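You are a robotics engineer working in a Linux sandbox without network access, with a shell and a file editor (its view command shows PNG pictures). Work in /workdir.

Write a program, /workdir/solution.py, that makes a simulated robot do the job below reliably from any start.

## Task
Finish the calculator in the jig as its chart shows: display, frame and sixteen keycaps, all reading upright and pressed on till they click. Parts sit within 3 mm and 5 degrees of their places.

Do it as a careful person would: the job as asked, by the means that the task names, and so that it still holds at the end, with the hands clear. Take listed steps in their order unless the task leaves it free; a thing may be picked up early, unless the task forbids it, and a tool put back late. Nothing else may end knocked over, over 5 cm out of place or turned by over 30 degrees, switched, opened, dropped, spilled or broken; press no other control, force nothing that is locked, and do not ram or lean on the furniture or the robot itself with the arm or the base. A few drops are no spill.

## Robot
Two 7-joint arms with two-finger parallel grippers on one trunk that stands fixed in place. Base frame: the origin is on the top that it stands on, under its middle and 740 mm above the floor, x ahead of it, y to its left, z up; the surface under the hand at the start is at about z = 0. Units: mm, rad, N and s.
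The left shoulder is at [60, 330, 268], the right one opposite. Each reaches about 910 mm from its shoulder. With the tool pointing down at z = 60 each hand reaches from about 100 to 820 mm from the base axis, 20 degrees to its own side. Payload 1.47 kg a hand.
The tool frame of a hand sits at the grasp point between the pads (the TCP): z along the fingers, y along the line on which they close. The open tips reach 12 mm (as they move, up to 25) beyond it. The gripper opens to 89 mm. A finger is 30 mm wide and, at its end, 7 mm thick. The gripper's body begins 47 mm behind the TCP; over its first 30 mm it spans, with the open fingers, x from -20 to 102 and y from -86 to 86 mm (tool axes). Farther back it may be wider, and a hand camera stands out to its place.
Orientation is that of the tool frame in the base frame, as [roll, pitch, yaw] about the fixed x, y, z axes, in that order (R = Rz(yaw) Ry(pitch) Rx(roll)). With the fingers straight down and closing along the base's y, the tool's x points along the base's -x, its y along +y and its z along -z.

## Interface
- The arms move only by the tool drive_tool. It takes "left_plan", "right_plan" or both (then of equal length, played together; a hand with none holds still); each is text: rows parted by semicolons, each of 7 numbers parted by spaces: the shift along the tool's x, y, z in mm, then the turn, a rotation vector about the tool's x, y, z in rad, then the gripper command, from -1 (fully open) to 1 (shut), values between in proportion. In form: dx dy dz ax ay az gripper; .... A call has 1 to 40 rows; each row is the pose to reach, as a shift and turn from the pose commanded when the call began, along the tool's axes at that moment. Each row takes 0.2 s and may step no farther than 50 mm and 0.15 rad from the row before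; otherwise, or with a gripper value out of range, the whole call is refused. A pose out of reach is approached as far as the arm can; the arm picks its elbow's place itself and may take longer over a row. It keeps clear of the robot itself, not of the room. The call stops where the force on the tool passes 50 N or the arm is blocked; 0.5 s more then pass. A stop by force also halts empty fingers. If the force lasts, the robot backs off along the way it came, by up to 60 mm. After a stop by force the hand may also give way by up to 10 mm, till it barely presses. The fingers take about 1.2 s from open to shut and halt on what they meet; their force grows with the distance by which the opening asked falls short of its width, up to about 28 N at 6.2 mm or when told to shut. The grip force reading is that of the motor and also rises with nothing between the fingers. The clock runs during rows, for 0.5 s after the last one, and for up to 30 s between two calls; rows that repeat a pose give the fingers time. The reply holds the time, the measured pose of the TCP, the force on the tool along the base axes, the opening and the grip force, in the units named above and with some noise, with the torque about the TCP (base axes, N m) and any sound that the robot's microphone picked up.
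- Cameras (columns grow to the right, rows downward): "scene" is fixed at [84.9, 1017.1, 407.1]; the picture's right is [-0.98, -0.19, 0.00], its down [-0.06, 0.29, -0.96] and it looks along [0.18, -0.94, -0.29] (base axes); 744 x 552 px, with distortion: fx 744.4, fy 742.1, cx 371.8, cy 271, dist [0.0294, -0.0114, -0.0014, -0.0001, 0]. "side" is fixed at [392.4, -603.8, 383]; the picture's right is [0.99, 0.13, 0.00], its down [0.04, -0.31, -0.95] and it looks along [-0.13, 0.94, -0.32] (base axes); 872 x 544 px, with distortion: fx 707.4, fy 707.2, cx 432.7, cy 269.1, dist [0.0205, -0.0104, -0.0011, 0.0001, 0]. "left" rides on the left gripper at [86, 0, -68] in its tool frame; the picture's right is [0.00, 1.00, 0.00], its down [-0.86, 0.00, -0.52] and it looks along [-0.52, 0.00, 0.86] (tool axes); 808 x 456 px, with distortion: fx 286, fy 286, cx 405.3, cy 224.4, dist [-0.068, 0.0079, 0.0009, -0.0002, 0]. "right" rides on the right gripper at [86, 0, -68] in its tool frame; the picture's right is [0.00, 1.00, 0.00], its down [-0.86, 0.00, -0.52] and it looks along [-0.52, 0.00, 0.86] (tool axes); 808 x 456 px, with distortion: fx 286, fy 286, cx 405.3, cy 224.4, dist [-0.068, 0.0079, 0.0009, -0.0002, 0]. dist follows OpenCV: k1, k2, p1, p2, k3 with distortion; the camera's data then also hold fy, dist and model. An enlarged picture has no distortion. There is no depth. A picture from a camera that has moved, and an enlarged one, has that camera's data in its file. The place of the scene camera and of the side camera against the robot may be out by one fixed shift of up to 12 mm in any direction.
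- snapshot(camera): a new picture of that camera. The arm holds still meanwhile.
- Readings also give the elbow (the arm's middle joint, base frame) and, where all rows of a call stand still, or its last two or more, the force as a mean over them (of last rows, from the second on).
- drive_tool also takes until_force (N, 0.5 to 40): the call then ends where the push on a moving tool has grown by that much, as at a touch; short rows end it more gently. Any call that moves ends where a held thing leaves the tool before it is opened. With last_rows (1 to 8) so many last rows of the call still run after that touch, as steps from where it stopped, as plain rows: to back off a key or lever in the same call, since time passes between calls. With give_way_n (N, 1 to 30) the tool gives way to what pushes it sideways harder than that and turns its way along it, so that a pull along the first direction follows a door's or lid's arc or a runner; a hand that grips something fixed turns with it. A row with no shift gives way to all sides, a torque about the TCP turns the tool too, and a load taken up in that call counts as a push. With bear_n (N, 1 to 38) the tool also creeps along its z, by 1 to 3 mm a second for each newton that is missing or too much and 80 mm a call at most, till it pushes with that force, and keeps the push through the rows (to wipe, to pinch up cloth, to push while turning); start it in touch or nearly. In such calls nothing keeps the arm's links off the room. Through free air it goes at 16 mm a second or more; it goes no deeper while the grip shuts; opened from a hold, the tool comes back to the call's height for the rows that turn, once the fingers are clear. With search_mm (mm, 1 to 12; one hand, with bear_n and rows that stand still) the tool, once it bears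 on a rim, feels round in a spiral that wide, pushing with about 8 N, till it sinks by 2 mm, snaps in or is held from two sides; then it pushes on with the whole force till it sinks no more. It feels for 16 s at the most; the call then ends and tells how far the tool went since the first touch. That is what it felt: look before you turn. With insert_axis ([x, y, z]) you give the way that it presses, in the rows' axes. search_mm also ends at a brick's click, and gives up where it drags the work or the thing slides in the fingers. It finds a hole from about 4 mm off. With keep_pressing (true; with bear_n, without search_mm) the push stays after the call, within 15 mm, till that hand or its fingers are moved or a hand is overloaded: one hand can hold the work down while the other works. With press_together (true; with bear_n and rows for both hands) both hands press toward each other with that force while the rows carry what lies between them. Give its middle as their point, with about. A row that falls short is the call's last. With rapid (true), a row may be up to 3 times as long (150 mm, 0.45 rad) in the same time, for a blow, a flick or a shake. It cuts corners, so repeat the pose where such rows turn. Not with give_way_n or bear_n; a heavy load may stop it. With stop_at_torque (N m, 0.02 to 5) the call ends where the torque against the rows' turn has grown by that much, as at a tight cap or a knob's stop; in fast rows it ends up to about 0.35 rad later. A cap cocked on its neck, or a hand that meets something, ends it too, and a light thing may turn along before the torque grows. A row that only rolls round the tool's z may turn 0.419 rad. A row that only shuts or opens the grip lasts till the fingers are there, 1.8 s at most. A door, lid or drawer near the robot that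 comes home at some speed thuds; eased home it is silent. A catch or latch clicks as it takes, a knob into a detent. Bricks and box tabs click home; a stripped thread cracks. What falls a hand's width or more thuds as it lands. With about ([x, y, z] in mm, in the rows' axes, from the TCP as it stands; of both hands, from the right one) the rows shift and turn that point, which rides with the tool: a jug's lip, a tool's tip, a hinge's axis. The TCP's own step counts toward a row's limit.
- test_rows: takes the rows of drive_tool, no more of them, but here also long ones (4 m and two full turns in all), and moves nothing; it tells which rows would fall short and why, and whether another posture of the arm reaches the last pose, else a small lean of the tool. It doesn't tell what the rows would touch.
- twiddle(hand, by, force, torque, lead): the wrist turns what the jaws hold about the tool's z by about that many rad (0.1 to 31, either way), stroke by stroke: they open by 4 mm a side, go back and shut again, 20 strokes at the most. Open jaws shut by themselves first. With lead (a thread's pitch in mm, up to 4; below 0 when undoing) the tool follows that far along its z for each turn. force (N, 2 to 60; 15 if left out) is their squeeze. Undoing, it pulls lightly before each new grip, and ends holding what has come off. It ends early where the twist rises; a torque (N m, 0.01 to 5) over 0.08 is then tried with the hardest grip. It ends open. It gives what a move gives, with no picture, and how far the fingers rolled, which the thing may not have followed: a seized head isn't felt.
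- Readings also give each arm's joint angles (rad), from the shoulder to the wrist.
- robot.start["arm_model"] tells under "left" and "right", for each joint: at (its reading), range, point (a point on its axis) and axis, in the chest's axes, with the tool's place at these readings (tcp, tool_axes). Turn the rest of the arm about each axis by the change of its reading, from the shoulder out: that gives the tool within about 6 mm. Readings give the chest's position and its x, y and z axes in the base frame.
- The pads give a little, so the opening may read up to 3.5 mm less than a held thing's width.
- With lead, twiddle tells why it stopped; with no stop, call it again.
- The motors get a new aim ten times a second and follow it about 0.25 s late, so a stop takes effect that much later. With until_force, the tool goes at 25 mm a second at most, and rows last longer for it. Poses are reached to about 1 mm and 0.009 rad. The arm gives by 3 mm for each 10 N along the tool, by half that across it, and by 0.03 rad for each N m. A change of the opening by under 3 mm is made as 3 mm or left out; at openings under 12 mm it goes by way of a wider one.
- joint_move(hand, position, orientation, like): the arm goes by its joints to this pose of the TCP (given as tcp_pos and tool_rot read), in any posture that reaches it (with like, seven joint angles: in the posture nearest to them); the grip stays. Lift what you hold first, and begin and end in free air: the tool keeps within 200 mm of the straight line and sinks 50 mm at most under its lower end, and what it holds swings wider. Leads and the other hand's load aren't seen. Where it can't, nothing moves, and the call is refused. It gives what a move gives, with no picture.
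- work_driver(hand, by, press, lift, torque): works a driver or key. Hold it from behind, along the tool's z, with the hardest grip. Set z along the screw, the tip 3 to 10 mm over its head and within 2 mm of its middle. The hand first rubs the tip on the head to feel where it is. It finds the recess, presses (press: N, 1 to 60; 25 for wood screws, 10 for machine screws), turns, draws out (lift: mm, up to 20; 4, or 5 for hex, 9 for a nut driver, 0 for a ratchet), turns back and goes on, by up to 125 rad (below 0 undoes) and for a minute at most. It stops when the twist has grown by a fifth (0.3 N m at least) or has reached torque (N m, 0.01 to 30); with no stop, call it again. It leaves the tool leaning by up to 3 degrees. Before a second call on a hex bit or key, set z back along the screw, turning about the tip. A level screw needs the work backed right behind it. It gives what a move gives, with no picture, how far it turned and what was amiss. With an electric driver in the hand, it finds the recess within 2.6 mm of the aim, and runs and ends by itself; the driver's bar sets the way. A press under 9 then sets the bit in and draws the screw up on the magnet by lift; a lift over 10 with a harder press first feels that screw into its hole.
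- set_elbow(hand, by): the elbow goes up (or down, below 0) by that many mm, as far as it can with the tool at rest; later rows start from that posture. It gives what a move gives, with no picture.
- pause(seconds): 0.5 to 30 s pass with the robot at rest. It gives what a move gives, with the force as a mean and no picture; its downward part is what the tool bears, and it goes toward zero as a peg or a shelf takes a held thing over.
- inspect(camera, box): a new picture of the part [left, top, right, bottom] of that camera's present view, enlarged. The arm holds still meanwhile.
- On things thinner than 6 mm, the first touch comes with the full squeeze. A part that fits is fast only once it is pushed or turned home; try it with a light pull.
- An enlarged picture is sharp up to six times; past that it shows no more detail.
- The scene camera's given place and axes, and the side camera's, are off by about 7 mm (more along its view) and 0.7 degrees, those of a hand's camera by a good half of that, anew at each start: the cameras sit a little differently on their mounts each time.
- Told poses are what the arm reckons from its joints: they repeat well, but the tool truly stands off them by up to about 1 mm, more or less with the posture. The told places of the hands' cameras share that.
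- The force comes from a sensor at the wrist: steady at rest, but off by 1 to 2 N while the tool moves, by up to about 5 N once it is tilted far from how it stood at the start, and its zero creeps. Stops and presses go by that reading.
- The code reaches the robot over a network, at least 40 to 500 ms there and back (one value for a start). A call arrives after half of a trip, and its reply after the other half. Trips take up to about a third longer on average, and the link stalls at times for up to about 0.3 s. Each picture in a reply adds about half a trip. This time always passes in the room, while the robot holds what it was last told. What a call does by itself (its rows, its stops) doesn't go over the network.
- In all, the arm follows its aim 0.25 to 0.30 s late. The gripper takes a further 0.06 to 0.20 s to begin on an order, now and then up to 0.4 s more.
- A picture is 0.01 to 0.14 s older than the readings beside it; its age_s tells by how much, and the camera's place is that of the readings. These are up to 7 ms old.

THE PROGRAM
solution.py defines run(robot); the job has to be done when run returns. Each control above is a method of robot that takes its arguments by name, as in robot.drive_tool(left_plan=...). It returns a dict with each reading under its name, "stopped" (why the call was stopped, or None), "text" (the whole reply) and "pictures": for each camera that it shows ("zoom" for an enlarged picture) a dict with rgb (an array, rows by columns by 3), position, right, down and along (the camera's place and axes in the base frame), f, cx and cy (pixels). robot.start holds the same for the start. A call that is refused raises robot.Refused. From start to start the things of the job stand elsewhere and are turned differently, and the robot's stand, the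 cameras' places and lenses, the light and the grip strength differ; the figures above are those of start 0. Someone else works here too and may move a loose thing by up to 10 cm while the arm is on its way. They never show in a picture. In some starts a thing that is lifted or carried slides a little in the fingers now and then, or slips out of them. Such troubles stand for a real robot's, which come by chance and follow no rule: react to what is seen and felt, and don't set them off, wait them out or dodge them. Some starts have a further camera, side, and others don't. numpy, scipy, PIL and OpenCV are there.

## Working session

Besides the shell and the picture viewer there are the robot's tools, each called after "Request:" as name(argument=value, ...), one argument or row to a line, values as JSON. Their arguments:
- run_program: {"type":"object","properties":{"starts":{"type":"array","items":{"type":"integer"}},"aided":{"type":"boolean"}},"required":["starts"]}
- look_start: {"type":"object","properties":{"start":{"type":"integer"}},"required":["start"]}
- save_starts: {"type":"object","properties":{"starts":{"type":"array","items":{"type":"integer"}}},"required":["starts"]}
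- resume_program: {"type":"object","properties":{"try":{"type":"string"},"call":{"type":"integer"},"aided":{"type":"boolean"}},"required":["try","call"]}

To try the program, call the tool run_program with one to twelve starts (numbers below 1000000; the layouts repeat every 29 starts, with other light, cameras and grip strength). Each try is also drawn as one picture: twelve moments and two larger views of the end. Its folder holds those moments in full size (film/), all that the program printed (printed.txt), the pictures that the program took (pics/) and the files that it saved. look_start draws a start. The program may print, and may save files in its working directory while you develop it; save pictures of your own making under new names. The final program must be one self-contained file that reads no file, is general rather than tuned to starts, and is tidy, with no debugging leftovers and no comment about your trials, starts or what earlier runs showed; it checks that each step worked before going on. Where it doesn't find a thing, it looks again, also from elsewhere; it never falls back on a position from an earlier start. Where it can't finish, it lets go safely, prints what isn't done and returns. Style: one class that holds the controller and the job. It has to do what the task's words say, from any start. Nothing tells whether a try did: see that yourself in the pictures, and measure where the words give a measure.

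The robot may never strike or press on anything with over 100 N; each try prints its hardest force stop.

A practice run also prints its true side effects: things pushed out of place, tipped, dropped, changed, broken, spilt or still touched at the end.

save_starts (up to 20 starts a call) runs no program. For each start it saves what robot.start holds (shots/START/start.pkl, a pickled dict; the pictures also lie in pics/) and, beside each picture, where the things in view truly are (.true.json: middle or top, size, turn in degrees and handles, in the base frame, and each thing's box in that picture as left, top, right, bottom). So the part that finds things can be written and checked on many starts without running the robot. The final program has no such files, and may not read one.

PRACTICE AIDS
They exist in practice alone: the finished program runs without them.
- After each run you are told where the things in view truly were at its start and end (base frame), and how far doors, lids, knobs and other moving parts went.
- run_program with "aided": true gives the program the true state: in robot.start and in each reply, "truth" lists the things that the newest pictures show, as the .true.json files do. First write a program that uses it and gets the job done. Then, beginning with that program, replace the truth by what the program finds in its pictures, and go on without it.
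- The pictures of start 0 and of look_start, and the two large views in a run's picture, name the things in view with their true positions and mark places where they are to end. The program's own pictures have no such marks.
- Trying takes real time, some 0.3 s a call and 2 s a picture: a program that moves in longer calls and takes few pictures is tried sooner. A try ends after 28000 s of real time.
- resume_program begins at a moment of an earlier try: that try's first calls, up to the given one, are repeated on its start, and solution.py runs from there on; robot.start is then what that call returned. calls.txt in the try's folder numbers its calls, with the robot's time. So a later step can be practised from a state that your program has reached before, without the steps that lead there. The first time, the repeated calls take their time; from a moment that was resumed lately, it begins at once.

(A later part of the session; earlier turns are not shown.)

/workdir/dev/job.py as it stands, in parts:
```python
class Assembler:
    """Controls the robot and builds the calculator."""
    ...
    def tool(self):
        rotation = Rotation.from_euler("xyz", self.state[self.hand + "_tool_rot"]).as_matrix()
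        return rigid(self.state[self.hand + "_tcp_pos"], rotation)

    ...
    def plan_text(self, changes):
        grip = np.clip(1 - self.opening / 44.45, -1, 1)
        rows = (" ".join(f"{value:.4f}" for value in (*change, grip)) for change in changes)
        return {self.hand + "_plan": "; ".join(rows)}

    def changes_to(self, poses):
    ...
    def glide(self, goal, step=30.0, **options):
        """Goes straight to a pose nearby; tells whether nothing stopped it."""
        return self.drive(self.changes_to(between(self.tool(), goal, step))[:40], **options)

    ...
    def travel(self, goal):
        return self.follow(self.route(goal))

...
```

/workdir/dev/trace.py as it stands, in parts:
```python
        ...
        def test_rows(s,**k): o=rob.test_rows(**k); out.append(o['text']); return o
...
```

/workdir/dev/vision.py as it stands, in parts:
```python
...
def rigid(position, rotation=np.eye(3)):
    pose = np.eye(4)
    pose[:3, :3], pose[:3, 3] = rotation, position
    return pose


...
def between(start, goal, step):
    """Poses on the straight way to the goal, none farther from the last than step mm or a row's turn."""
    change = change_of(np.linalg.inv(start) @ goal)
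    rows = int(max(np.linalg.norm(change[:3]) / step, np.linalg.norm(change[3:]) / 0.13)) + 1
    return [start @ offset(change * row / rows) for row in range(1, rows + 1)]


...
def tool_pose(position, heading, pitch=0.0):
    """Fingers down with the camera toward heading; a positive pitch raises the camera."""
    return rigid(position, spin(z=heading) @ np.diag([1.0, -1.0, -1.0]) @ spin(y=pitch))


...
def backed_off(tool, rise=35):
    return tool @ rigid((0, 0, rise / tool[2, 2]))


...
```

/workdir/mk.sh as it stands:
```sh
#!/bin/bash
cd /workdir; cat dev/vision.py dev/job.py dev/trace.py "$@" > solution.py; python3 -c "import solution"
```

```bash
cd /workdir && awk '$1>=519 && $1<=541' runs/018_start16/log.txt | grep -v '\.\.test' | sed 's/.insert_axis.*}//' | cut -c1-170; echo; awk '$1>=583 && $1<=597' runs/018_start16/log.txt | grep -v '\.\.test' | sed 's/.insert_axis.*}//' | cut -c1-170; python3 - <<'P'
import re,glob,numpy as np
# all poses with elbow joint near its end
print()
for f in sorted(glob.glob('/workdir/runs/018_*/log.txt')):
    for l in open(f):
        m=re.search(r"drive \d+ (\{'until_force': 6\}) <\[([^\]]*)\] h(\S+) p(\S+)>.* q \[([^\]]*)\] elb (\S+)",l)
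        if not m: continue
        p=np.array(m.group(2).split(),float); h,pi=float(m.group(3)),float(m.group(4)); q=np.array(m.group(5).split(),float)
        z=np.array([np.sin(pi)*np.cos(h),np.sin(pi)*np.sin(h),-np.cos(pi)]); C=p-247*z-(60,330,268); a=C@z; rho=np.linalg.norm(C-a*z)
        d=np.hypot(rho-76,a)
        if d<160: print(f[14:25],p,h,pi,'d %.0f'%d,q,m.group(6))
P
```

```text
  519  450 plan_direct C 0 -> G(C w19.0 [-0.  -0.  17.5] r-0.00/-0.0) 
  524      ..drive 18  <[199.9  80.3  65.4] h-1.93 p0.00> F [0.0, -0.7, -0.1] w 30.1 q [ 2.1 -0.6 -1.1  2.8 -0.8  0.7 -0.3] elb 527.0 
  525      ..drive 1  <[200.9  81.   44. ] h-1.92 p0.00> F [-0.2, -1.0, 0.0] w 30.1 q [ 2.1 -0.5 -1.2  2.8 -0.8  0.6 -0.3] elb 538.0 
  527      ..drive 3 {'until_force': 6} <[200.4  81.2  31.3] h-1.92 p0.00> F [-0.3, -0.7, -0.1] w 30.1 q [ 2.2 -0.4 -1.3  2.9 -0.8  0.5 -0.3] elb 544.0 
  529      ..drive 4  <[200.4  81.1  31.4] h-1.92 p0.00> F [-0.4, -0.7, 0.1] w 18.9 q [ 2.2 -0.4 -1.3  2.9 -0.8  0.5 -0.3] elb 544.0 
  529      grip True G(C w19.0 [ 0.01 -0.11 18.44] r0.00/-0.4) 0.944 true [ 1.1  0.  24.4] err [-1.1 -0.1  0.5] tilt 0
  530      ..drive 3  <[199.7  81.4  52.5] h-1.92 p0.00> F [-0.3, -0.5, -0.1] w 18.9 q [ 2.1 -0.5 -1.2  2.8 -0.8  0.7 -0.3] elb 535.1 
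  530  457 pick G(C w19.0 [ 0.01 -0.11 18.44] r0.00/-0.4) True -> True 
  533      ..drive 11  <[214.8 262.4  85. ] h-1.58 p-0.00> F [-0.1, -0.5, -0.2] w 18.9 q [ 1.1 -1.4 -1.   3.2 -1.   1.4 -0.5] elb 334.9 
  533  460 look_at_held -> True G(C w19.0 [ 0.25 -0.12 18.22] r-0.00/-0.4) 0.974 true [ 0.4 -0.1 25. ] err [-0.2  0.  -0.3] tilt 0
  533  460 take_aim -> <[215.1 263.1  56.2] h-1.58 p-0.00> 
  534      ..drive 2  <[214.9 262.6  65.3] h-1.58 p0.00> F [0.1, -0.5, -0.3] w 18.9 q [ 1.2 -1.7 -1.2  3.2 -1.2  1.7 -0.4] elb 256.0 
  536      ..drive 3 {'bear_n': 12,  <[215.2 263.3  56.6] h-1.58 p0.00> F [-2.8, 1.2, 7.0] w 18.9 q [ 1.1 -1.6 -1.3  3.2 -1.3  1.6 -0.4] elb 259.9 ['heard: snap']
  536      ..drive 1  <[215.1 263.   56.6] h-1.58 p0.00> F [-1.0, -0.1, -0.1] w 18.9 q [ 1.2 -1.9 -1.4  3.2 -1.4  1.9 -0.4] elb 183.1 
  536  463 bear_down 12 -0.3 -> None (array([215.1, 263. ,  56.6]), True)
  538      ..drive 2  <[215.1 263.1  56.6] h-1.58 p0.00> F [-0.2, -0.4, -0.3] w 22.1 q [ 1.2 -1.9 -1.4  3.2 -1.4  1.9 -0.4] elb 183.1 
  539      ..drive 3  <[214.8 262.6  86.6] h-1.58 p-0.00> F [-0.5, -0.1, -0.5] w 22.1 q [ 1.3 -1.8 -1.2  3.1 -1.2  1.8 -0.3] elb 210.9 
  539  464 press_home -> True 
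  539  464 install C -> True 
  541  466 plan_direct 0 0 -> None 
  541  481 plan_rescue 0 0 -> G(0 w19.0 [-1.54 -0.   20.77] r-0.34/-0.0) 

  583      ..drive 4  <[305.4 367.1  30.1] h0.84 p-0.00> F [-0.4, -0.5, 0.1] w 19.2 q [ 0.4 -0.3 -0.7  3.  -0.5  0.4  1. ] elb 558.8 
  583      grip True G(0 w19.0 [-0.96 -0.09 17.13] r-0.00/-0.2) 0.850 true [-0.4  1.1 23.1] err [-0.6 -1.2  0.5] tilt 0
  584      ..drive 3  <[305.3 366.8  52.4] h0.84 p-0.00> F [-0.7, -0.5, -0.3] w 19.2 q [ 0.3 -0.5 -0.6  3.  -0.5  0.6  1. ] elb 550.0 
  584  503 pick G(0 w19.0 [-0.96 -0.09 17.13] r-0.00/-0.2) True -> True 
  590      ..drive 23  <[235.5 219.8  78.8] h-1.57 p-0.01> F [-0.4, -0.8, -0.1] w 18.9 q [ 1.  -0.9 -0.7  3.1 -0.7  0.9 -0.6] elb 488.9 
  591      ..drive 2  <[214.2 234.   83.2] h-1.57 p-0.01> F [-0.4, -0.7, -0.5] w 18.9 q [ 1.  -1.1 -0.6  3.2 -0.6  1.1 -0.6] elb 448.1 
  591  509 look_at_held -> True G(0 w19.0 [-0.56 -0.08 16.77] r-0.01/-0.2) 0.893 true [ 0.1  0.  23.2] err [-0.6 -0.1  0.1] tilt 0
  591  509 take_aim -> <[215.2 233.9  54.8] h-1.57 p-0.01> 
  592      ..drive 2  <[214.9 233.5  64.4] h-1.57 p-0.00> F [-0.5, -0.3, -0.9] w 18.9 q [ 1.1 -1.1 -0.9  3.2 -0.9  1.1 -0.5] elb 436.9 
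  594      ..drive 3 {'bear_n': 12,  <[215.5 233.6  55.2] h-1.57 p-0.01> F [-5.6, 2.2, 14.5] w 18.9 q [ 1.1 -1.  -0.9  3.2 -0.9  1.  -0.4] elb 449.0 ['heard: snap']
  595      ..drive 1  <[215.4 233.6  55.2] h-1.57 p-0.00> F [-1.3, -0.5, 0.8] w 18.9 q [ 1.2 -1.1 -1.   3.2 -1.   1.1 -0.4] elb 432.0 
  595  513 bear_down 12 -0.9 -> None (array([215.4, 233.6,  55.2]), True)
  596      ..drive 2  <[215.5 233.6  55.3] h-1.57 p-0.00> F [-0.5, -1.0, 0.5] w 22.1 q [ 1.2 -1.1 -1.   3.2 -1.   1.1 -0.4] elb 432.0 
  597      ..drive 3  <[215.5 233.4  86.4] h-1.57 p-0.00> F [-0.2, -0.8, -0.1] w 22.1 q [ 1.2 -1.2 -0.9  3.1 -0.9  1.2 -0.4] elb 403.0 
  597  514 press_home -> True 
  597  514 install 0 -> True 

018_start0/ [138.3 222.2  31.8] -1.44 -0.2 d 105 [ 1.8 -1.3 -1.3  3.2 -1.2  1.5  0.4] 358.0
018_start0/ [210.8 370.5  32. ] -0.05 -0.2 d 130 [ 0.  -0.6 -0.4  3.2 -0.4  0.8  0. ] 539.0
018_start0/ [189.6 203.5  30.4] -2.31 0.0 d 106 [ 1.5 -1.2 -1.4  3.1 -1.3  1.2 -0.8] 378.0
018_start0/ [135.8 258.6  31.5] -1.46 -0.35 d 107 [ 1.8 -1.2 -1.2  3.2 -1.1  1.5  0.3] 394.0
018_start0/ [290.3 355.4  30.6] -0.46 0.0 d 156 [ 0.7 -0.6 -1.1  3.  -1.   0.6  0.1] 525.2
018_start0/ [190.5 283.6  32.9] -0.57 -0.2 d 114 [ 1.  -0.9 -1.   3.2 -1.   1.1  0.4] 461.0
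018_start0/ [110.4 152.1  30.9] -2.72 -0.0 d 109 [ 2.  -1.1 -1.3  3.1 -1.3  1.1 -0.7] 412.0
018_start16 [270.7 358.4  30.3] 1.58 0.0 d 137 [-0.4 -0.5  0.4  3.1  0.4  0.5  1.2] 551.8
018_start16 [170.9 445.5  31.9] 0.7 -0.2 d 136 [-0.5 -0.6 -0.4  3.1 -0.4  0.8  0.1] 542.9
018_start16 [122.8 113.4  30.9] -1.1 -0.0 d 150 [ 1.1 -0.4  0.3  3.1  0.2  0.4  0. ] 559.1
018_start16 [111.4 421.7  31.6] 1.13 -0.35 d 120 [-0.5 -0.8 -1.   3.2 -0.7  1.1  0.5] 486.7
018_start16 [ 71.4 209.9  31.6] -0.92 -0.35 d 127 [ 1.8 -0.7 -0.9  3.2 -0.5  1.   0.7] 512.0
018_start16 [170.  325.9  31.8] 0.56 -0.34 d 114 [ 0.5 -1.  -1.2  3.2 -0.9  1.2  0.9] 430.9
018_start19 [137.  169.8  28.6] -0.92 -0.0 d 102 [ 1.9 -1.4 -1.4  3.2 -1.4  1.4  1. ] 339.2
018_start19 [183.8 167.1  39.4] -0.99 0.0 d 130 [ 0.7 -0.6  0.4  3.2  0.4  0.6 -0.3] 540.9
018_start19 [184.2 166.   28.5] -0.99 -0.0 d 130 [ 1.1 -0.5 -0.4  3.2 -0.4  0.5  0.2] 551.1
018_start19 [284.4 366.8  30.9] -0.09 -0.0 d 152 [ 0.3 -0.4 -0.7  3.1 -0.6  0.5  0.1] 550.8
018_start19 [246.9 314.3  29.8] 0.48 0.0 d 112 [ 0.8 -1.  -1.2  3.1 -1.2  1.   1.3] 442.9
018_start19 [167.6 319.9  59.1] -0.09 -0.35 d 131 [-0.2 -0.8  0.4  3.2  0.3  1.2 -0.2] 501.0
018_start19 [160.2 320.8  30.2] -0.08 -0.5 d 153 [ 0.3 -0.4 -0.3  3.1 -0.1  1.   0.1] 556.7
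018_start19 [220.9 391.   40. ] 0.36 -0.0 d 98 [ 0.4 -2.  -1.6  3.2 -1.6  2.   0.8] 150.0
018_start19 [217.8 384.7  32.3] -1.21 -0.2 d 100 [ 0.7 -1.5 -1.4  3.2 -1.5  1.7 -0.5] 294.1
018_start4/ [244.7 245.6  29.6] -0.35 0.0 d 127 [ 0.8 -0.5 -0.6  3.2 -0.6  0.5  0.4] 543.9
018_start4/ [238.  296.7  30.9] 1.13 0.01 d 105 [ 0.9 -1.2 -1.3  3.2 -1.4  1.2  2.1] 381.2
018_start4/ [ 85.  171.2  32.3] -1.44 -0.2 d 137 [ 1.7 -0.6 -0.4  3.1 -0.3  0.7  0.2] 541.9
018_start4/ [ 54.7 135.4  29.8] -3.07 -0.0 d 119 [ 2.3 -0.9 -1.2  3.1 -1.2  0.9 -0.8] 463.0
018_start4/ [148.3 191.7  31.6] 0.25 -0.2 d 111 [ 1.6 -1.2 -1.4  3.1 -1.2  1.2  1.7] 378.1
```

```bash
cd /workdir && sed -n 270,283p runs/018_start19/calls.txt; awk '$1>=547 && $1<=1000' runs/018_start19/log.txt | grep -B3 "until_force': 6" | grep drive | cut -c1-150 | awk 'NR%3!=2' | head -20
cat > dev/x_reach.py <<'P'

def _build(s):
    import builtins
    def q(): return np.round(s.state['left_joint angles'],3),s.state['left_elbow'],s.tool()[:3,3].round(1)
    s.opening=26
    t0=s.tool(); goal=t0@rigid((0,0,35/0.878))
    print('start',q(),'goal',goal[:3,3].round(1))
    def test(g,step=5): print('  TEST',s.robot.test_rows(**s.plan_text(s.changes_to(between(s.tool(),g,step))))['text'][:300])
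    test(goal); test(goal,50)
    s.glide(backed_off(goal,14)); print(q()); print(s.state['text'][:200])
    test(goal)
    s.glide(goal,5); print(q())
    s.glide(goal,5); print(q())
    s.glide(backed_off(goal,35)); print(q())
    for by in (-30,-30,60,-60):
        s.state.update(s.robot.set_elbow(hand='left',by=by)); print('elbow',by,q(),s.state['text'][:150])
        test(goal); s.glide(goal,5); print('  ->',q()); s.glide(backed_off(goal,35))
Assembler.run=_build
P
./mk.sh dev/x_reach.py
```

```text
270 493.0 s test_rows
271 504.3 s test_rows
272 504.8 s test_rows
273 505.2 s test_rows
274 505.7 s test_rows
275 506.2 s test_rows
276 506.6 s test_rows
277 507.1 s test_rows
278 512.7 s drive_tool
279 517.3 s drive_tool
280 517.8 s inspect
281 519.4 s drive_tool
282 520.5 s drive_tool
283 522.5 s drive_tool
  573      ..drive 23  <[284.7 322.2  70.6] h-0.00 p-0.00> F [0.5, -0.1, 0.5] w 30.0 q [-0.  -0.6  0.1  3.1  0.1  0.7 -0. ] elb 539.2 
  578      ..drive 1  <[172.2 324.1  51.7] h0.18 p-0.50> F [0.2, -0.3, 0.5] w 30.0 q [-0.1 -0.5  0.1  3.   0.1  1.1  0. ] elb 553.1 
  579      ..drive 5 {'until_force': 6} <[172.6 324.2  52. ] h0.18 p-0.50> F [0.3, -0.1, 0.4] w 30.0 q [-0.1 -0.5  0.1  3.   0.1  1.1  0. ] elb 553.1 
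  638      ..drive 10  <[180.  325.4  64.3] h0.17 p-0.50> F [0.3, -0.3, 0.7] w 30.0 q [-0.3 -0.5  0.3  3.   0.2  1.1 -0.1] elb 549.0 
  640      ..drive 1  <[171.8 324.   52.4] h0.17 p-0.50> F [0.3, 0.2, 0.3] w 30.0 q [-0.3 -0.5  0.3  3.   0.2  1.1 -0. ] elb 550.9 
  694      ..drive 23  <[284.4 321.5  70.1] h0.00 p-0.00> F [0.5, 0.1, 0.5] w 30.0 q [-0.1 -0.6  0.2  3.1  0.1  0.7 -0.1] elb 538.1 
  697      ..drive 10  <[179.8 326.4  64.6] h0.17 p-0.49> F [0.7, -0.4, 0.4] w 30.0 q [-0.2 -0.5  0.1  3.   0.1  1.1  0. ] elb 550.0 
  700      ..drive 5 {'until_force': 6} <[172.5 324.5  52.3] h0.17 p-0.50> F [0.5, -0.1, 0.5] w 30.0 q [-0.2 -0.5  0.2  3.   0.1  1.1  0. ] elb 552.0 
  753      ..drive 23  <[284.9 321.5  70.8] h-0.00 p-0.00> F [0.1, 0.1, 0.6] w 30.8 q [-0.2 -0.6  0.4  3.1  0.4  0.7 -0.2] elb 533.0 
  758      ..drive 1  <[171.8 324.2  51.1] h0.17 p-0.50> F [0.2, 0.3, 0.6] w 30.8 q [-0.4 -0.5  0.4  3.   0.3  1.1 -0.1] elb 549.1 
  759      ..drive 5 {'until_force': 6} <[172.  324.2  51.2] h0.17 p-0.50> F [0.2, 0.0, 0.7] w 30.8 q [-0.4 -0.5  0.4  3.   0.3  1.1 -0.1] elb 548.0 
  813      ..drive 10  <[178.6 326.1  64.8] h0.17 p-0.50> F [-0.1, 0.1, 0.2] w 30.0 q [-0.3 -0.5  0.3  3.   0.2  1.1 -0. ] elb 549.0 
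  815      ..drive 1  <[171.9 324.5  51.6] h0.17 p-0.50> F [0.2, 0.0, 0.0] w 30.0 q [-0.3 -0.5  0.3  3.   0.2  1.1 -0. ] elb 551.0 
  863      ..drive 23  <[284.5 321.6  70.7] h-0.00 p-0.01> F [-0.1, 0.2, 0.5] w 30.0 q [-0.1 -0.6  0.1  3.1  0.1  0.7 -0. ] elb 538.1 
  866      ..drive 10  <[179.3 325.4  64.9] h0.18 p-0.50> F [0.2, 0.1, 0.4] w 30.0 q [-0.1 -0.5  0.1  3.   0.1  1.1  0. ] elb 551.1 
  869      ..drive 6 {'until_force': 6} <[172.1 323.9  52.5] h0.18 p-0.50> F [0.0, 0.1, 0.4] w 30.0 q [-0.1 -0.5  0.1  3.   0.1  1.1  0. ] elb 553.1 
  919      ..drive 23  <[284.4 310.4  66.9] h-0.09 p-0.04> F [0.4, 0.3, 0.7] w 32.8 q [-0.2 -0.6  0.3  3.   0.3  0.7 -0.2] elb 543.2 
  924      ..drive 1  <[167.4 319.9  60.1] h-0.09 p-0.35> F [0.0, -0.1, 0.6] w 32.8 q [-0.2 -0.8  0.4  3.2  0.3  1.1 -0.2] elb 502.0 
  925      ..drive 7 {'until_force': 6} <[167.6 319.9  59.1] h-0.09 p-0.35> F [-0.2, 0.2, 0.5] w 32.8 q [-0.2 -0.8  0.4  3.2  0.3  1.2 -0.2] elb 501.0
  980      ..drive 8  <[178.8 318.   64.8] h-0.08 p-0.50> F [0.4, 0.3, 0.5] w 32.5 q [ 0.3 -0.5 -0.2  3.  -0.1  1.1  0.1] elb 550.1 
```

Request:
resume_program(
  try="018_start19",
  call=279,
)

```text
start 19: the program ran to its end; ended at 549 s after 23 calls; force stops 0; side effects: none; picture: runs/019_start19/film.png
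truly, at the start (base frame, mm): display module middle [137.0, 169.0, 6.0], turned -52.0 degrees; display frame middle [297.0, -66.0, 7.0], turned 174.0 degrees; seven keycap middle [285.0, 367.0, 7.0], turned -5.0 degrees; eight keycap middle [107.0, 12.0, 7.0], turned 39.0 degrees; nine keycap middle [247.0, 313.0, 7.0], turned -153.0 degrees; divide keycap middle [434.0, 318.0, 7.0], turned 53.0 degrees; four keycap middle [196.0, 29.0, 7.0], turned -94.0 degrees; five keycap middle [364.0, 290.0, 7.0], turned -86.0 degrees; six keycap middle [407.0, 397.0, 7.0], turned -160.0 degrees; times keycap middle [485.0, 26.0, 7.0], turned -125.0 degrees; one keycap middle [335.0, 40.0, 7.0], turned 44.0 degrees; two keycap middle [156.0, 320.0, 7.0], turned 25.0 degrees; three keycap middle [215.0, 388.0, 7.0], turned -70.0 degrees; minus keycap middle [484.0, 135.0, 7.0], turned -140.0 degrees; clear keycap middle [66.0, -63.0, 7.0], turned -157.0 degrees; zero keycap middle [451.0, 385.0, 7.0], turned -157.0 degrees
truly, at the end (base frame, mm): display module middle [408.0, 170.0, 27.0], turned -90.0 degrees; display frame middle [408.0, 170.0, 28.0], turned 90.0 degrees; seven keycap middle [352.0, 212.0, 32.0], turned -90.0 degrees; eight keycap middle [352.0, 184.0, 32.0], turned -90.0 degrees; nine keycap middle [352.0, 156.0, 32.0], turned -90.0 degrees; divide keycap middle [352.0, 128.0, 32.0], turned -90.0 degrees; four keycap middle [323.0, 212.0, 32.0], turned -90.0 degrees; five keycap middle [323.0, 184.0, 32.0], turned -90.0 degrees; six keycap middle [323.0, 156.0, 32.0], turned -90.0 degrees; times keycap middle [323.0, 128.0, 32.0], turned -90.0 degrees; one keycap middle [294.0, 212.0, 32.0], turned -90.0 degrees; two keycap middle [156.0, 320.0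, 7.0], turned 25.0 degrees; three keycap middle [215.0, 388.0, 7.0], turned -70.0 degrees; minus keycap middle [484.0, 135.0, 7.0], turned -140.0 degrees; clear keycap middle [66.0, -63.0, 7.0], turned -157.0 degrees; zero keycap middle [451.0, 385.0, 7.0], turned -157.0 degrees
```

```bash
cd /workdir && grep -v '\.\.drive' runs/019_start19/log.txt | cut -c1-330;  awk '$1>=492 && $1<=513 || /\.\.test/' runs/018_start19/log.txt | grep -B12 -m1 'plan_rescue 2' | cut -c1-240
```

```text
start (array([-0.372, -0.501,  0.187,  3.011,  0.209,  1.126,  0.073]), [-25.9, 286.0, 549.8], array([183. , 333.9,  65.2])) goal [165.7 325.8  30.2]
  TEST every row is in reach
  TEST every row is in reach
(array([-0.611, -0.49 ,  0.511,  3.051,  0.391,  1.07 , -0.052]), [-5.0, 253.0, 548.2], array([173.5, 329.4,  45. ]))
time_s: 519.8
left_tcp_pos: [173.5, 329.4, 45.0]
left_tool_rot: [-3.14, 0.501, 0.443]
left_ft_force: [0.0, 0.2, 0.3]
left_wrist_torque: [-0.03, -0.03, 0.01]
left_width: 26.0
left_grip_force: 0.1
left_
  TEST every row is in reach
(array([-0.595, -0.438,  0.527,  3.086,  0.417,  0.986, -0.051]), [6.0, 262.0, 553.0], array([165.6, 325.4,  29.4]))
(array([-0.593, -0.447,  0.524,  3.086,  0.417,  0.993, -0.051]), [3.9, 260.2, 551.9], array([166. , 325.8,  30.5]))
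(array([-0.595, -0.456,  0.52 ,  3.082,  0.412,  1.005, -0.052]), [2.0, 258.9, 550.9], array([166.6, 326.8,  32.5]))
elbow -30 (array([-0.595, -0.454,  0.52 ,  3.082,  0.412,  1.005, -0.052]), [2.0, 258.9, 550.9], array([166.4, 326.7,  32.4])) time_s: 525.8
left_tcp_pos: [166.4, 326.7, 32.4]
left_tool_rot: [-3.14, 0.499, 0.443]
left_ft_force: [0.1, 0.3, 0.2]
left_wrist_torque: [-0.05, 0.01, 
  TEST every row is in reach
  -> (array([-0.593, -0.443,  0.525,  3.086,  0.417,  0.993, -0.051]), [4.3, 261.1, 552.2], array([165.8, 325.6,  30.2]))
elbow -30 (array([ 0.51 , -0.644, -0.932,  3.054, -0.435,  1.08 ,  0.576]), [-51.1, 440.0, 521.2], array([173.4, 329.1,  44.4])) time_s: 531.0
left_tcp_pos: [173.4, 329.1, 44.4]
left_tool_rot: [3.142, 0.494, 0.441]
left_ft_force: [0.0, 0.1, 0.2]
left_wrist_torque: [-0.02, -0.04,
  TEST every row is in reach
  -> (array([ 0.372, -0.506, -0.747,  3.098, -0.288,  0.958,  0.447]), [-28.0, 403.0, 543.1], array([164.7, 326.3,  29.9]))
elbow 60 (array([ 0.326, -0.595, -0.649,  3.011, -0.234,  1.136,  0.447]), [-53.0, 402.0, 533.9], array([183.3, 332.9,  66. ])) time_s: 536.9
left_tcp_pos: [183.3, 332.9, 66.0]
left_tool_rot: [-3.138, 0.497, 0.442]
left_ft_force: [0.4, 0.1, 0.0]
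left_wrist_torque: [-0.02, 0.05,
  TEST every row is in reach
  -> (array([-0.688, -0.464,  0.642,  3.081,  0.478,  1.011, -0.093]), [7.9, 246.1, 548.9], array([165.3, 326. ,  29.6]))
elbow -60 (array([ 0.656, -0.833, -1.087,  2.983, -0.56 ,  1.26 ,  0.719]), [-71.0, 488.9, 483.0], array([183.7, 334. ,  65.3])) time_s: 545.4
left_tcp_pos: [183.7, 334.0, 65.3]
left_tool_rot: [3.138, 0.499, 0.438]
left_ft_force: [0.4, -0.4, 0.2]
left_wrist_torque: [0.05, 0.03, 
  TEST left hand would fall short: row 5, 9 (row 5: the arm would meet the robot's body; short by 3.0 mm and 0.0 rad; another posture of the arm reaches the last pose)
  -> (array([ 0.66 , -0.801, -1.138,  3.023, -0.606,  1.194,  0.723]), [-65.1, 486.9, 487.9], array([175.3, 330.1,  49. ]))
  492      ..drive 3  <[294.9 213.1  84.3] h-3.13 p-0.01> F [0.5, 0.1, 0.1] w 22.0 q [ 0.6 -0.5 -0.2  3.  -0.2  0.7 -2.6] elb 551.0 
  492  369 press_home -> True 
  492  369 install 1 -> True 
           ..test <[164.5 325.8  32.4] h0.43 p-0.20> left hand would fall short: row 19, 20 (row 19: the arm would meet the robot's body; short by 4.0 mm and 0.0 rad; no clear posture reaches the last pose from here; it does with the tool t
  492  370 plan_direct 2 0 -> None 
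           ..test <[165.5 326.2  30. ] h0.43 p-0.20> left hand would fall short: row 19, 20 (row 19: the arm would meet the robot's body; short by 4.0 mm and 0.0 rad; no clear posture reaches the last pose from here; it does with the tool t
           ..test <[163.3 325.2  32. ] h0.43 p-0.35> left hand would fall short: row 20 (row 20: the arm would meet the robot's body; short by 28.0 mm and 0.0 rad; no clear posture reaches the last pose from here)
           ..test <[159.1 313.8  32. ] h2.01 p0.35> left hand would fall short: row 26, 27 (row 26: joint 4, 7 at its end (1 is at the shoulder); short by 7.0 mm and 0.0 rad; no clear posture reaches the last pose from here)
           ..test <[160.4 322.4  29.9] h0.17 p-0.20> left hand would fall short: row 17, 18 (row 17: the arm would meet the robot's body; short by 6.0 mm and 0.0 rad; no clear posture reaches the last pose from here; it does with the tool t
           ..test <[160.5 310.7  30.4] h2.01 p0.50> left hand would fall short: row 28 (row 28: the arm would meet the robot's body; short by 37.0 mm and 0.0 rad; no clear posture reaches the last pose from here)
           ..test <[160.5 310.7  30.4] h-1.14 p-0.50> left hand would fall short: row 27 (row 27: the arm would meet the robot's body; short by 37.0 mm and 0.0 rad; no clear posture reaches the last pose from here)
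  492  390 plan_rescue 2 0 -> G(2 w19.0 [-2.16 -0.   21.05] r-0.48/-0.0) 
```

```bash
cd /workdir && cat > dev/x_reach.py <<'P'

def _build(s):
    def q(): return '%s z%.0f %s'%(np.round(s.state['left_joint angles'],2)[:4],s.state['left_elbow'][2],s.tool()[:3,3].round())
    s.hand='right'; s.glide(rigid((0, 0, max(0, 330 - s.tool()[2, 3]))) @ s.tool()); s.travel(tool_pose((300, -480, 340), 0.5)); s.hand='left'
    s.travel(tool_pose((300,200,250),0)); s.opening=30
    def at(r,b,z,tw=0,p=0): return tool_pose((60+r*np.cos(b),330+r*np.sin(b),z),b+tw,p)
    for b0,b,by in ((-1,-.9,-20),(-1.1,-0.3,-20),(-1.1,0.3,-20),(-1.1,0.9,-20),(-1.1,-.3,-40),(-1.1,0.3,-40),(0.9,-1.1,-20),(-1.1,0.3,0),(-1.1,-0.5,0)):
        s.travel(at(330,b0,120)); s.state.update(s.robot.set_elbow(hand='left',by=300)); a=q()
        s.travel(at(225,b,95)); c=q()
        if by: s.state.update(s.robot.set_elbow(hand='left',by=by))
        d=q()
        s.travel(at(175,b,95)); s.glide(at(175,b,70),5); e=q()
        print('CASE',b0,b,by,'\n   ',a,'|',c,'\n   ',d,'|',e,'miss %.1f'%np.linalg.norm(s.tool()[:3,3]-at(175,b,70)[:3,3]))
Assembler.run=_build
P
./mk.sh dev/x_reach.py
```

```text
(no output)
```

Request:
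run_program(
  starts=[0],
  aided=true,
)

```text
start 0: the program ran to its end; ended at 119 s after 57 calls; force stops 0; side effects: none; picture: runs/020_start0/film.png
truly, at the start (base frame, mm): display module middle [477.0, 355.0, 6.0], turned 62.0 degrees; display frame middle [477.0, -14.0, 7.0], turned -87.0 degrees; seven keycap middle [138.0, 227.0, 7.0], turned 8.0 degrees; eight keycap middle [138.0, 79.0, 7.0], turned 131.0 degrees; nine keycap middle [205.0, 371.0, 7.0], turned -93.0 degrees; divide keycap middle [189.0, 203.0, 7.0], turned -43.0 degrees; four keycap middle [136.0, 267.0, 7.0], turned -174.0 degrees; five keycap middle [403.0, 302.0, 7.0], turned -178.0 degrees; six keycap middle [290.0, 355.0, 7.0], turned 154.0 degrees; times keycap middle [505.0, 181.0, 7.0], turned 163.0 degrees; one keycap middle [243.0, 16.0, 7.0], turned -77.0 degrees; two keycap middle [313.0, 285.0, 7.0], turned -30.0 degrees; three keycap middle [187.0, 287.0, 7.0], turned -32.0 degrees; minus keycap middle [337.0, 39.0, 7.0], turned 155.0 degrees; clear keycap middle [301.0, -43.0, 7.0], turned 42.0 degrees; zero keycap middle [334.0, 325.0, 7.0], turned -80.0 degrees
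truly, at the end (base frame, mm): display module middle [477.0, 355.0, 6.0], turned 62.0 degrees; display frame middle [477.0, -14.0, 7.0], turned -87.0 degrees; seven keycap middle [138.0, 227.0, 7.0], turned 8.0 degrees; eight keycap middle [138.0, 79.0, 7.0], turned 131.0 degrees; nine keycap middle [205.0, 371.0, 7.0], turned -93.0 degrees; divide keycap middle [189.0, 203.0, 7.0], turned -43.0 degrees; four keycap middle [136.0, 267.0, 7.0], turned -174.0 degrees; five keycap middle [403.0, 302.0, 7.0], turned -178.0 degrees; six keycap middle [290.0, 355.0, 7.0], turned 154.0 degrees; times keycap middle [505.0, 181.0, 7.0], turned 163.0 degrees; one keycap middle [243.0, 16.0, 7.0], turned -77.0 degrees; two keycap middle [313.0, 285.0, 7.0], turned -30.0 degrees; three keycap middle [187.0, 287.0, 7.0], turned -32.0 degrees; minus keycap middle [337.0, 39.0, 7.0], turned 155.0 degrees; clear keycap middle [301.0, -43.0, 7.0], turned 42.0 degrees; zero keycap middle [334.0, 325.0, 7.0], turned -80.0 degrees
```

```bash
cd /workdir && grep -v '\.\.drive' $(ls -d runs/*_start0 | tail -1)/log.txt | cut -c1-200
```

```text
CASE -1 -0.9 -20 
    [ 0.57 -0.34  0.45  2.69] z560 [237.  52. 120.] | [ 0.63 -0.73  0.34  3.04] z519 [201. 154.  95.] 
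    [ 0.62 -0.73  0.36  3.04] z519 [201. 154.  95.] | [ 1.53 -1.31 -1.02  3.16] z369 [169. 193.  70.] miss 0.3
CASE -1.1 -0.3 -20 
    [ 1.79 -0.39 -0.71  2.68] z554 [210.  36. 120.] | [ 0.92 -0.87 -0.78  3.  ] z485 [275. 264.  94.] 
    [ 1.01 -0.94 -0.87  3.  ] z467 [275. 264.  94.] | [ 0.95 -1.35 -1.06  3.16] z358 [227. 278.  70.] miss 0.3
CASE -1.1 0.3 -20 
    [ 1.75 -0.38 -0.66  2.68] z556 [208.  36. 120.] | [ 0.43 -0.96 -0.88  2.99] z463 [274. 397.  96.] 
    [ 0.5  -1.03 -0.96  2.98] z445 [275. 397.  95.] | [ 0.35 -1.35 -1.06  3.16] z356 [227. 381.  70.] miss 0.7
CASE -1.1 0.9 -20 
    [ 1.69 -0.37 -0.61  2.68] z557 [209.  36. 121.] | [-0.09 -1.06 -0.97  2.98] z437 [200. 506.  96.] 
    [-0.01 -1.15 -1.04  2.97] z413 [201. 506.  96.] | [-0.23 -1.39 -1.07  3.16] z346 [169. 466.  70.] miss 1.2
CASE -1.1 -0.3 -40 
    [ 1.4  -0.31 -0.3   2.69] z562 [209.  36. 119.] | [ 0.65 -0.76 -0.46  3.04] z513 [275. 264.  95.] 
    [ 0.95 -0.91 -0.81  3.  ] z478 [275. 264.  95.] | [ 0.95 -1.34 -1.04  3.16] z361 [227. 278.  70.] miss 0.3
CASE -1.1 0.3 -40 
    [ 1.67 -0.36 -0.58  2.68] z558 [209.  36. 120.] | [ 0.39 -0.93 -0.84  3.  ] z471 [275. 397.  95.] 
    [ 0.53 -1.08 -0.99  2.98] z433 [275. 396.  95.] | [ 0.35 -1.36 -1.05  3.16] z355 [227. 382.  70.] miss 0.4
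CASE 0.9 -1.1 -20 
    [-0.66 -0.31 -0.25  2.69] z563 [265. 589. 120.] | [ 0.81 -0.74  0.38  3.04] z516 [161. 130.  95.] 
    [ 0.6  -0.82  0.64  3.02] z499 [162. 130.  96.] | [ 1.74 -1.33 -1.03  3.16] z363 [139. 173.  71.] miss 1.1
CASE -1.1 0.3 0 
    [ 1.71 -0.36 -0.62  2.68] z557 [209.  36. 120.] | [ 0.39 -0.94 -0.86  3.  ] z469 [274. 397.  94.] 
    [ 0.39 -0.94 -0.86  3.  ] z469 [274. 397.  94.] | [ 0.34 -1.32 -1.03  3.16] z366 [228. 381.  71.] miss 0.9
CASE -1.1 -0.5 0 
    [ 1.8  -0.4  -0.72  2.68] z554 [209.  36. 120.] | [ 1.09 -0.85 -0.73  3.01] z491 [258. 222.  95.] 
    [ 1.09 -0.85 -0.73  3.01] z491 [258. 222.  95.] | [ 1.15 -1.35 -1.05  3.16] z357 [214. 246.  71.] miss 0.8
```

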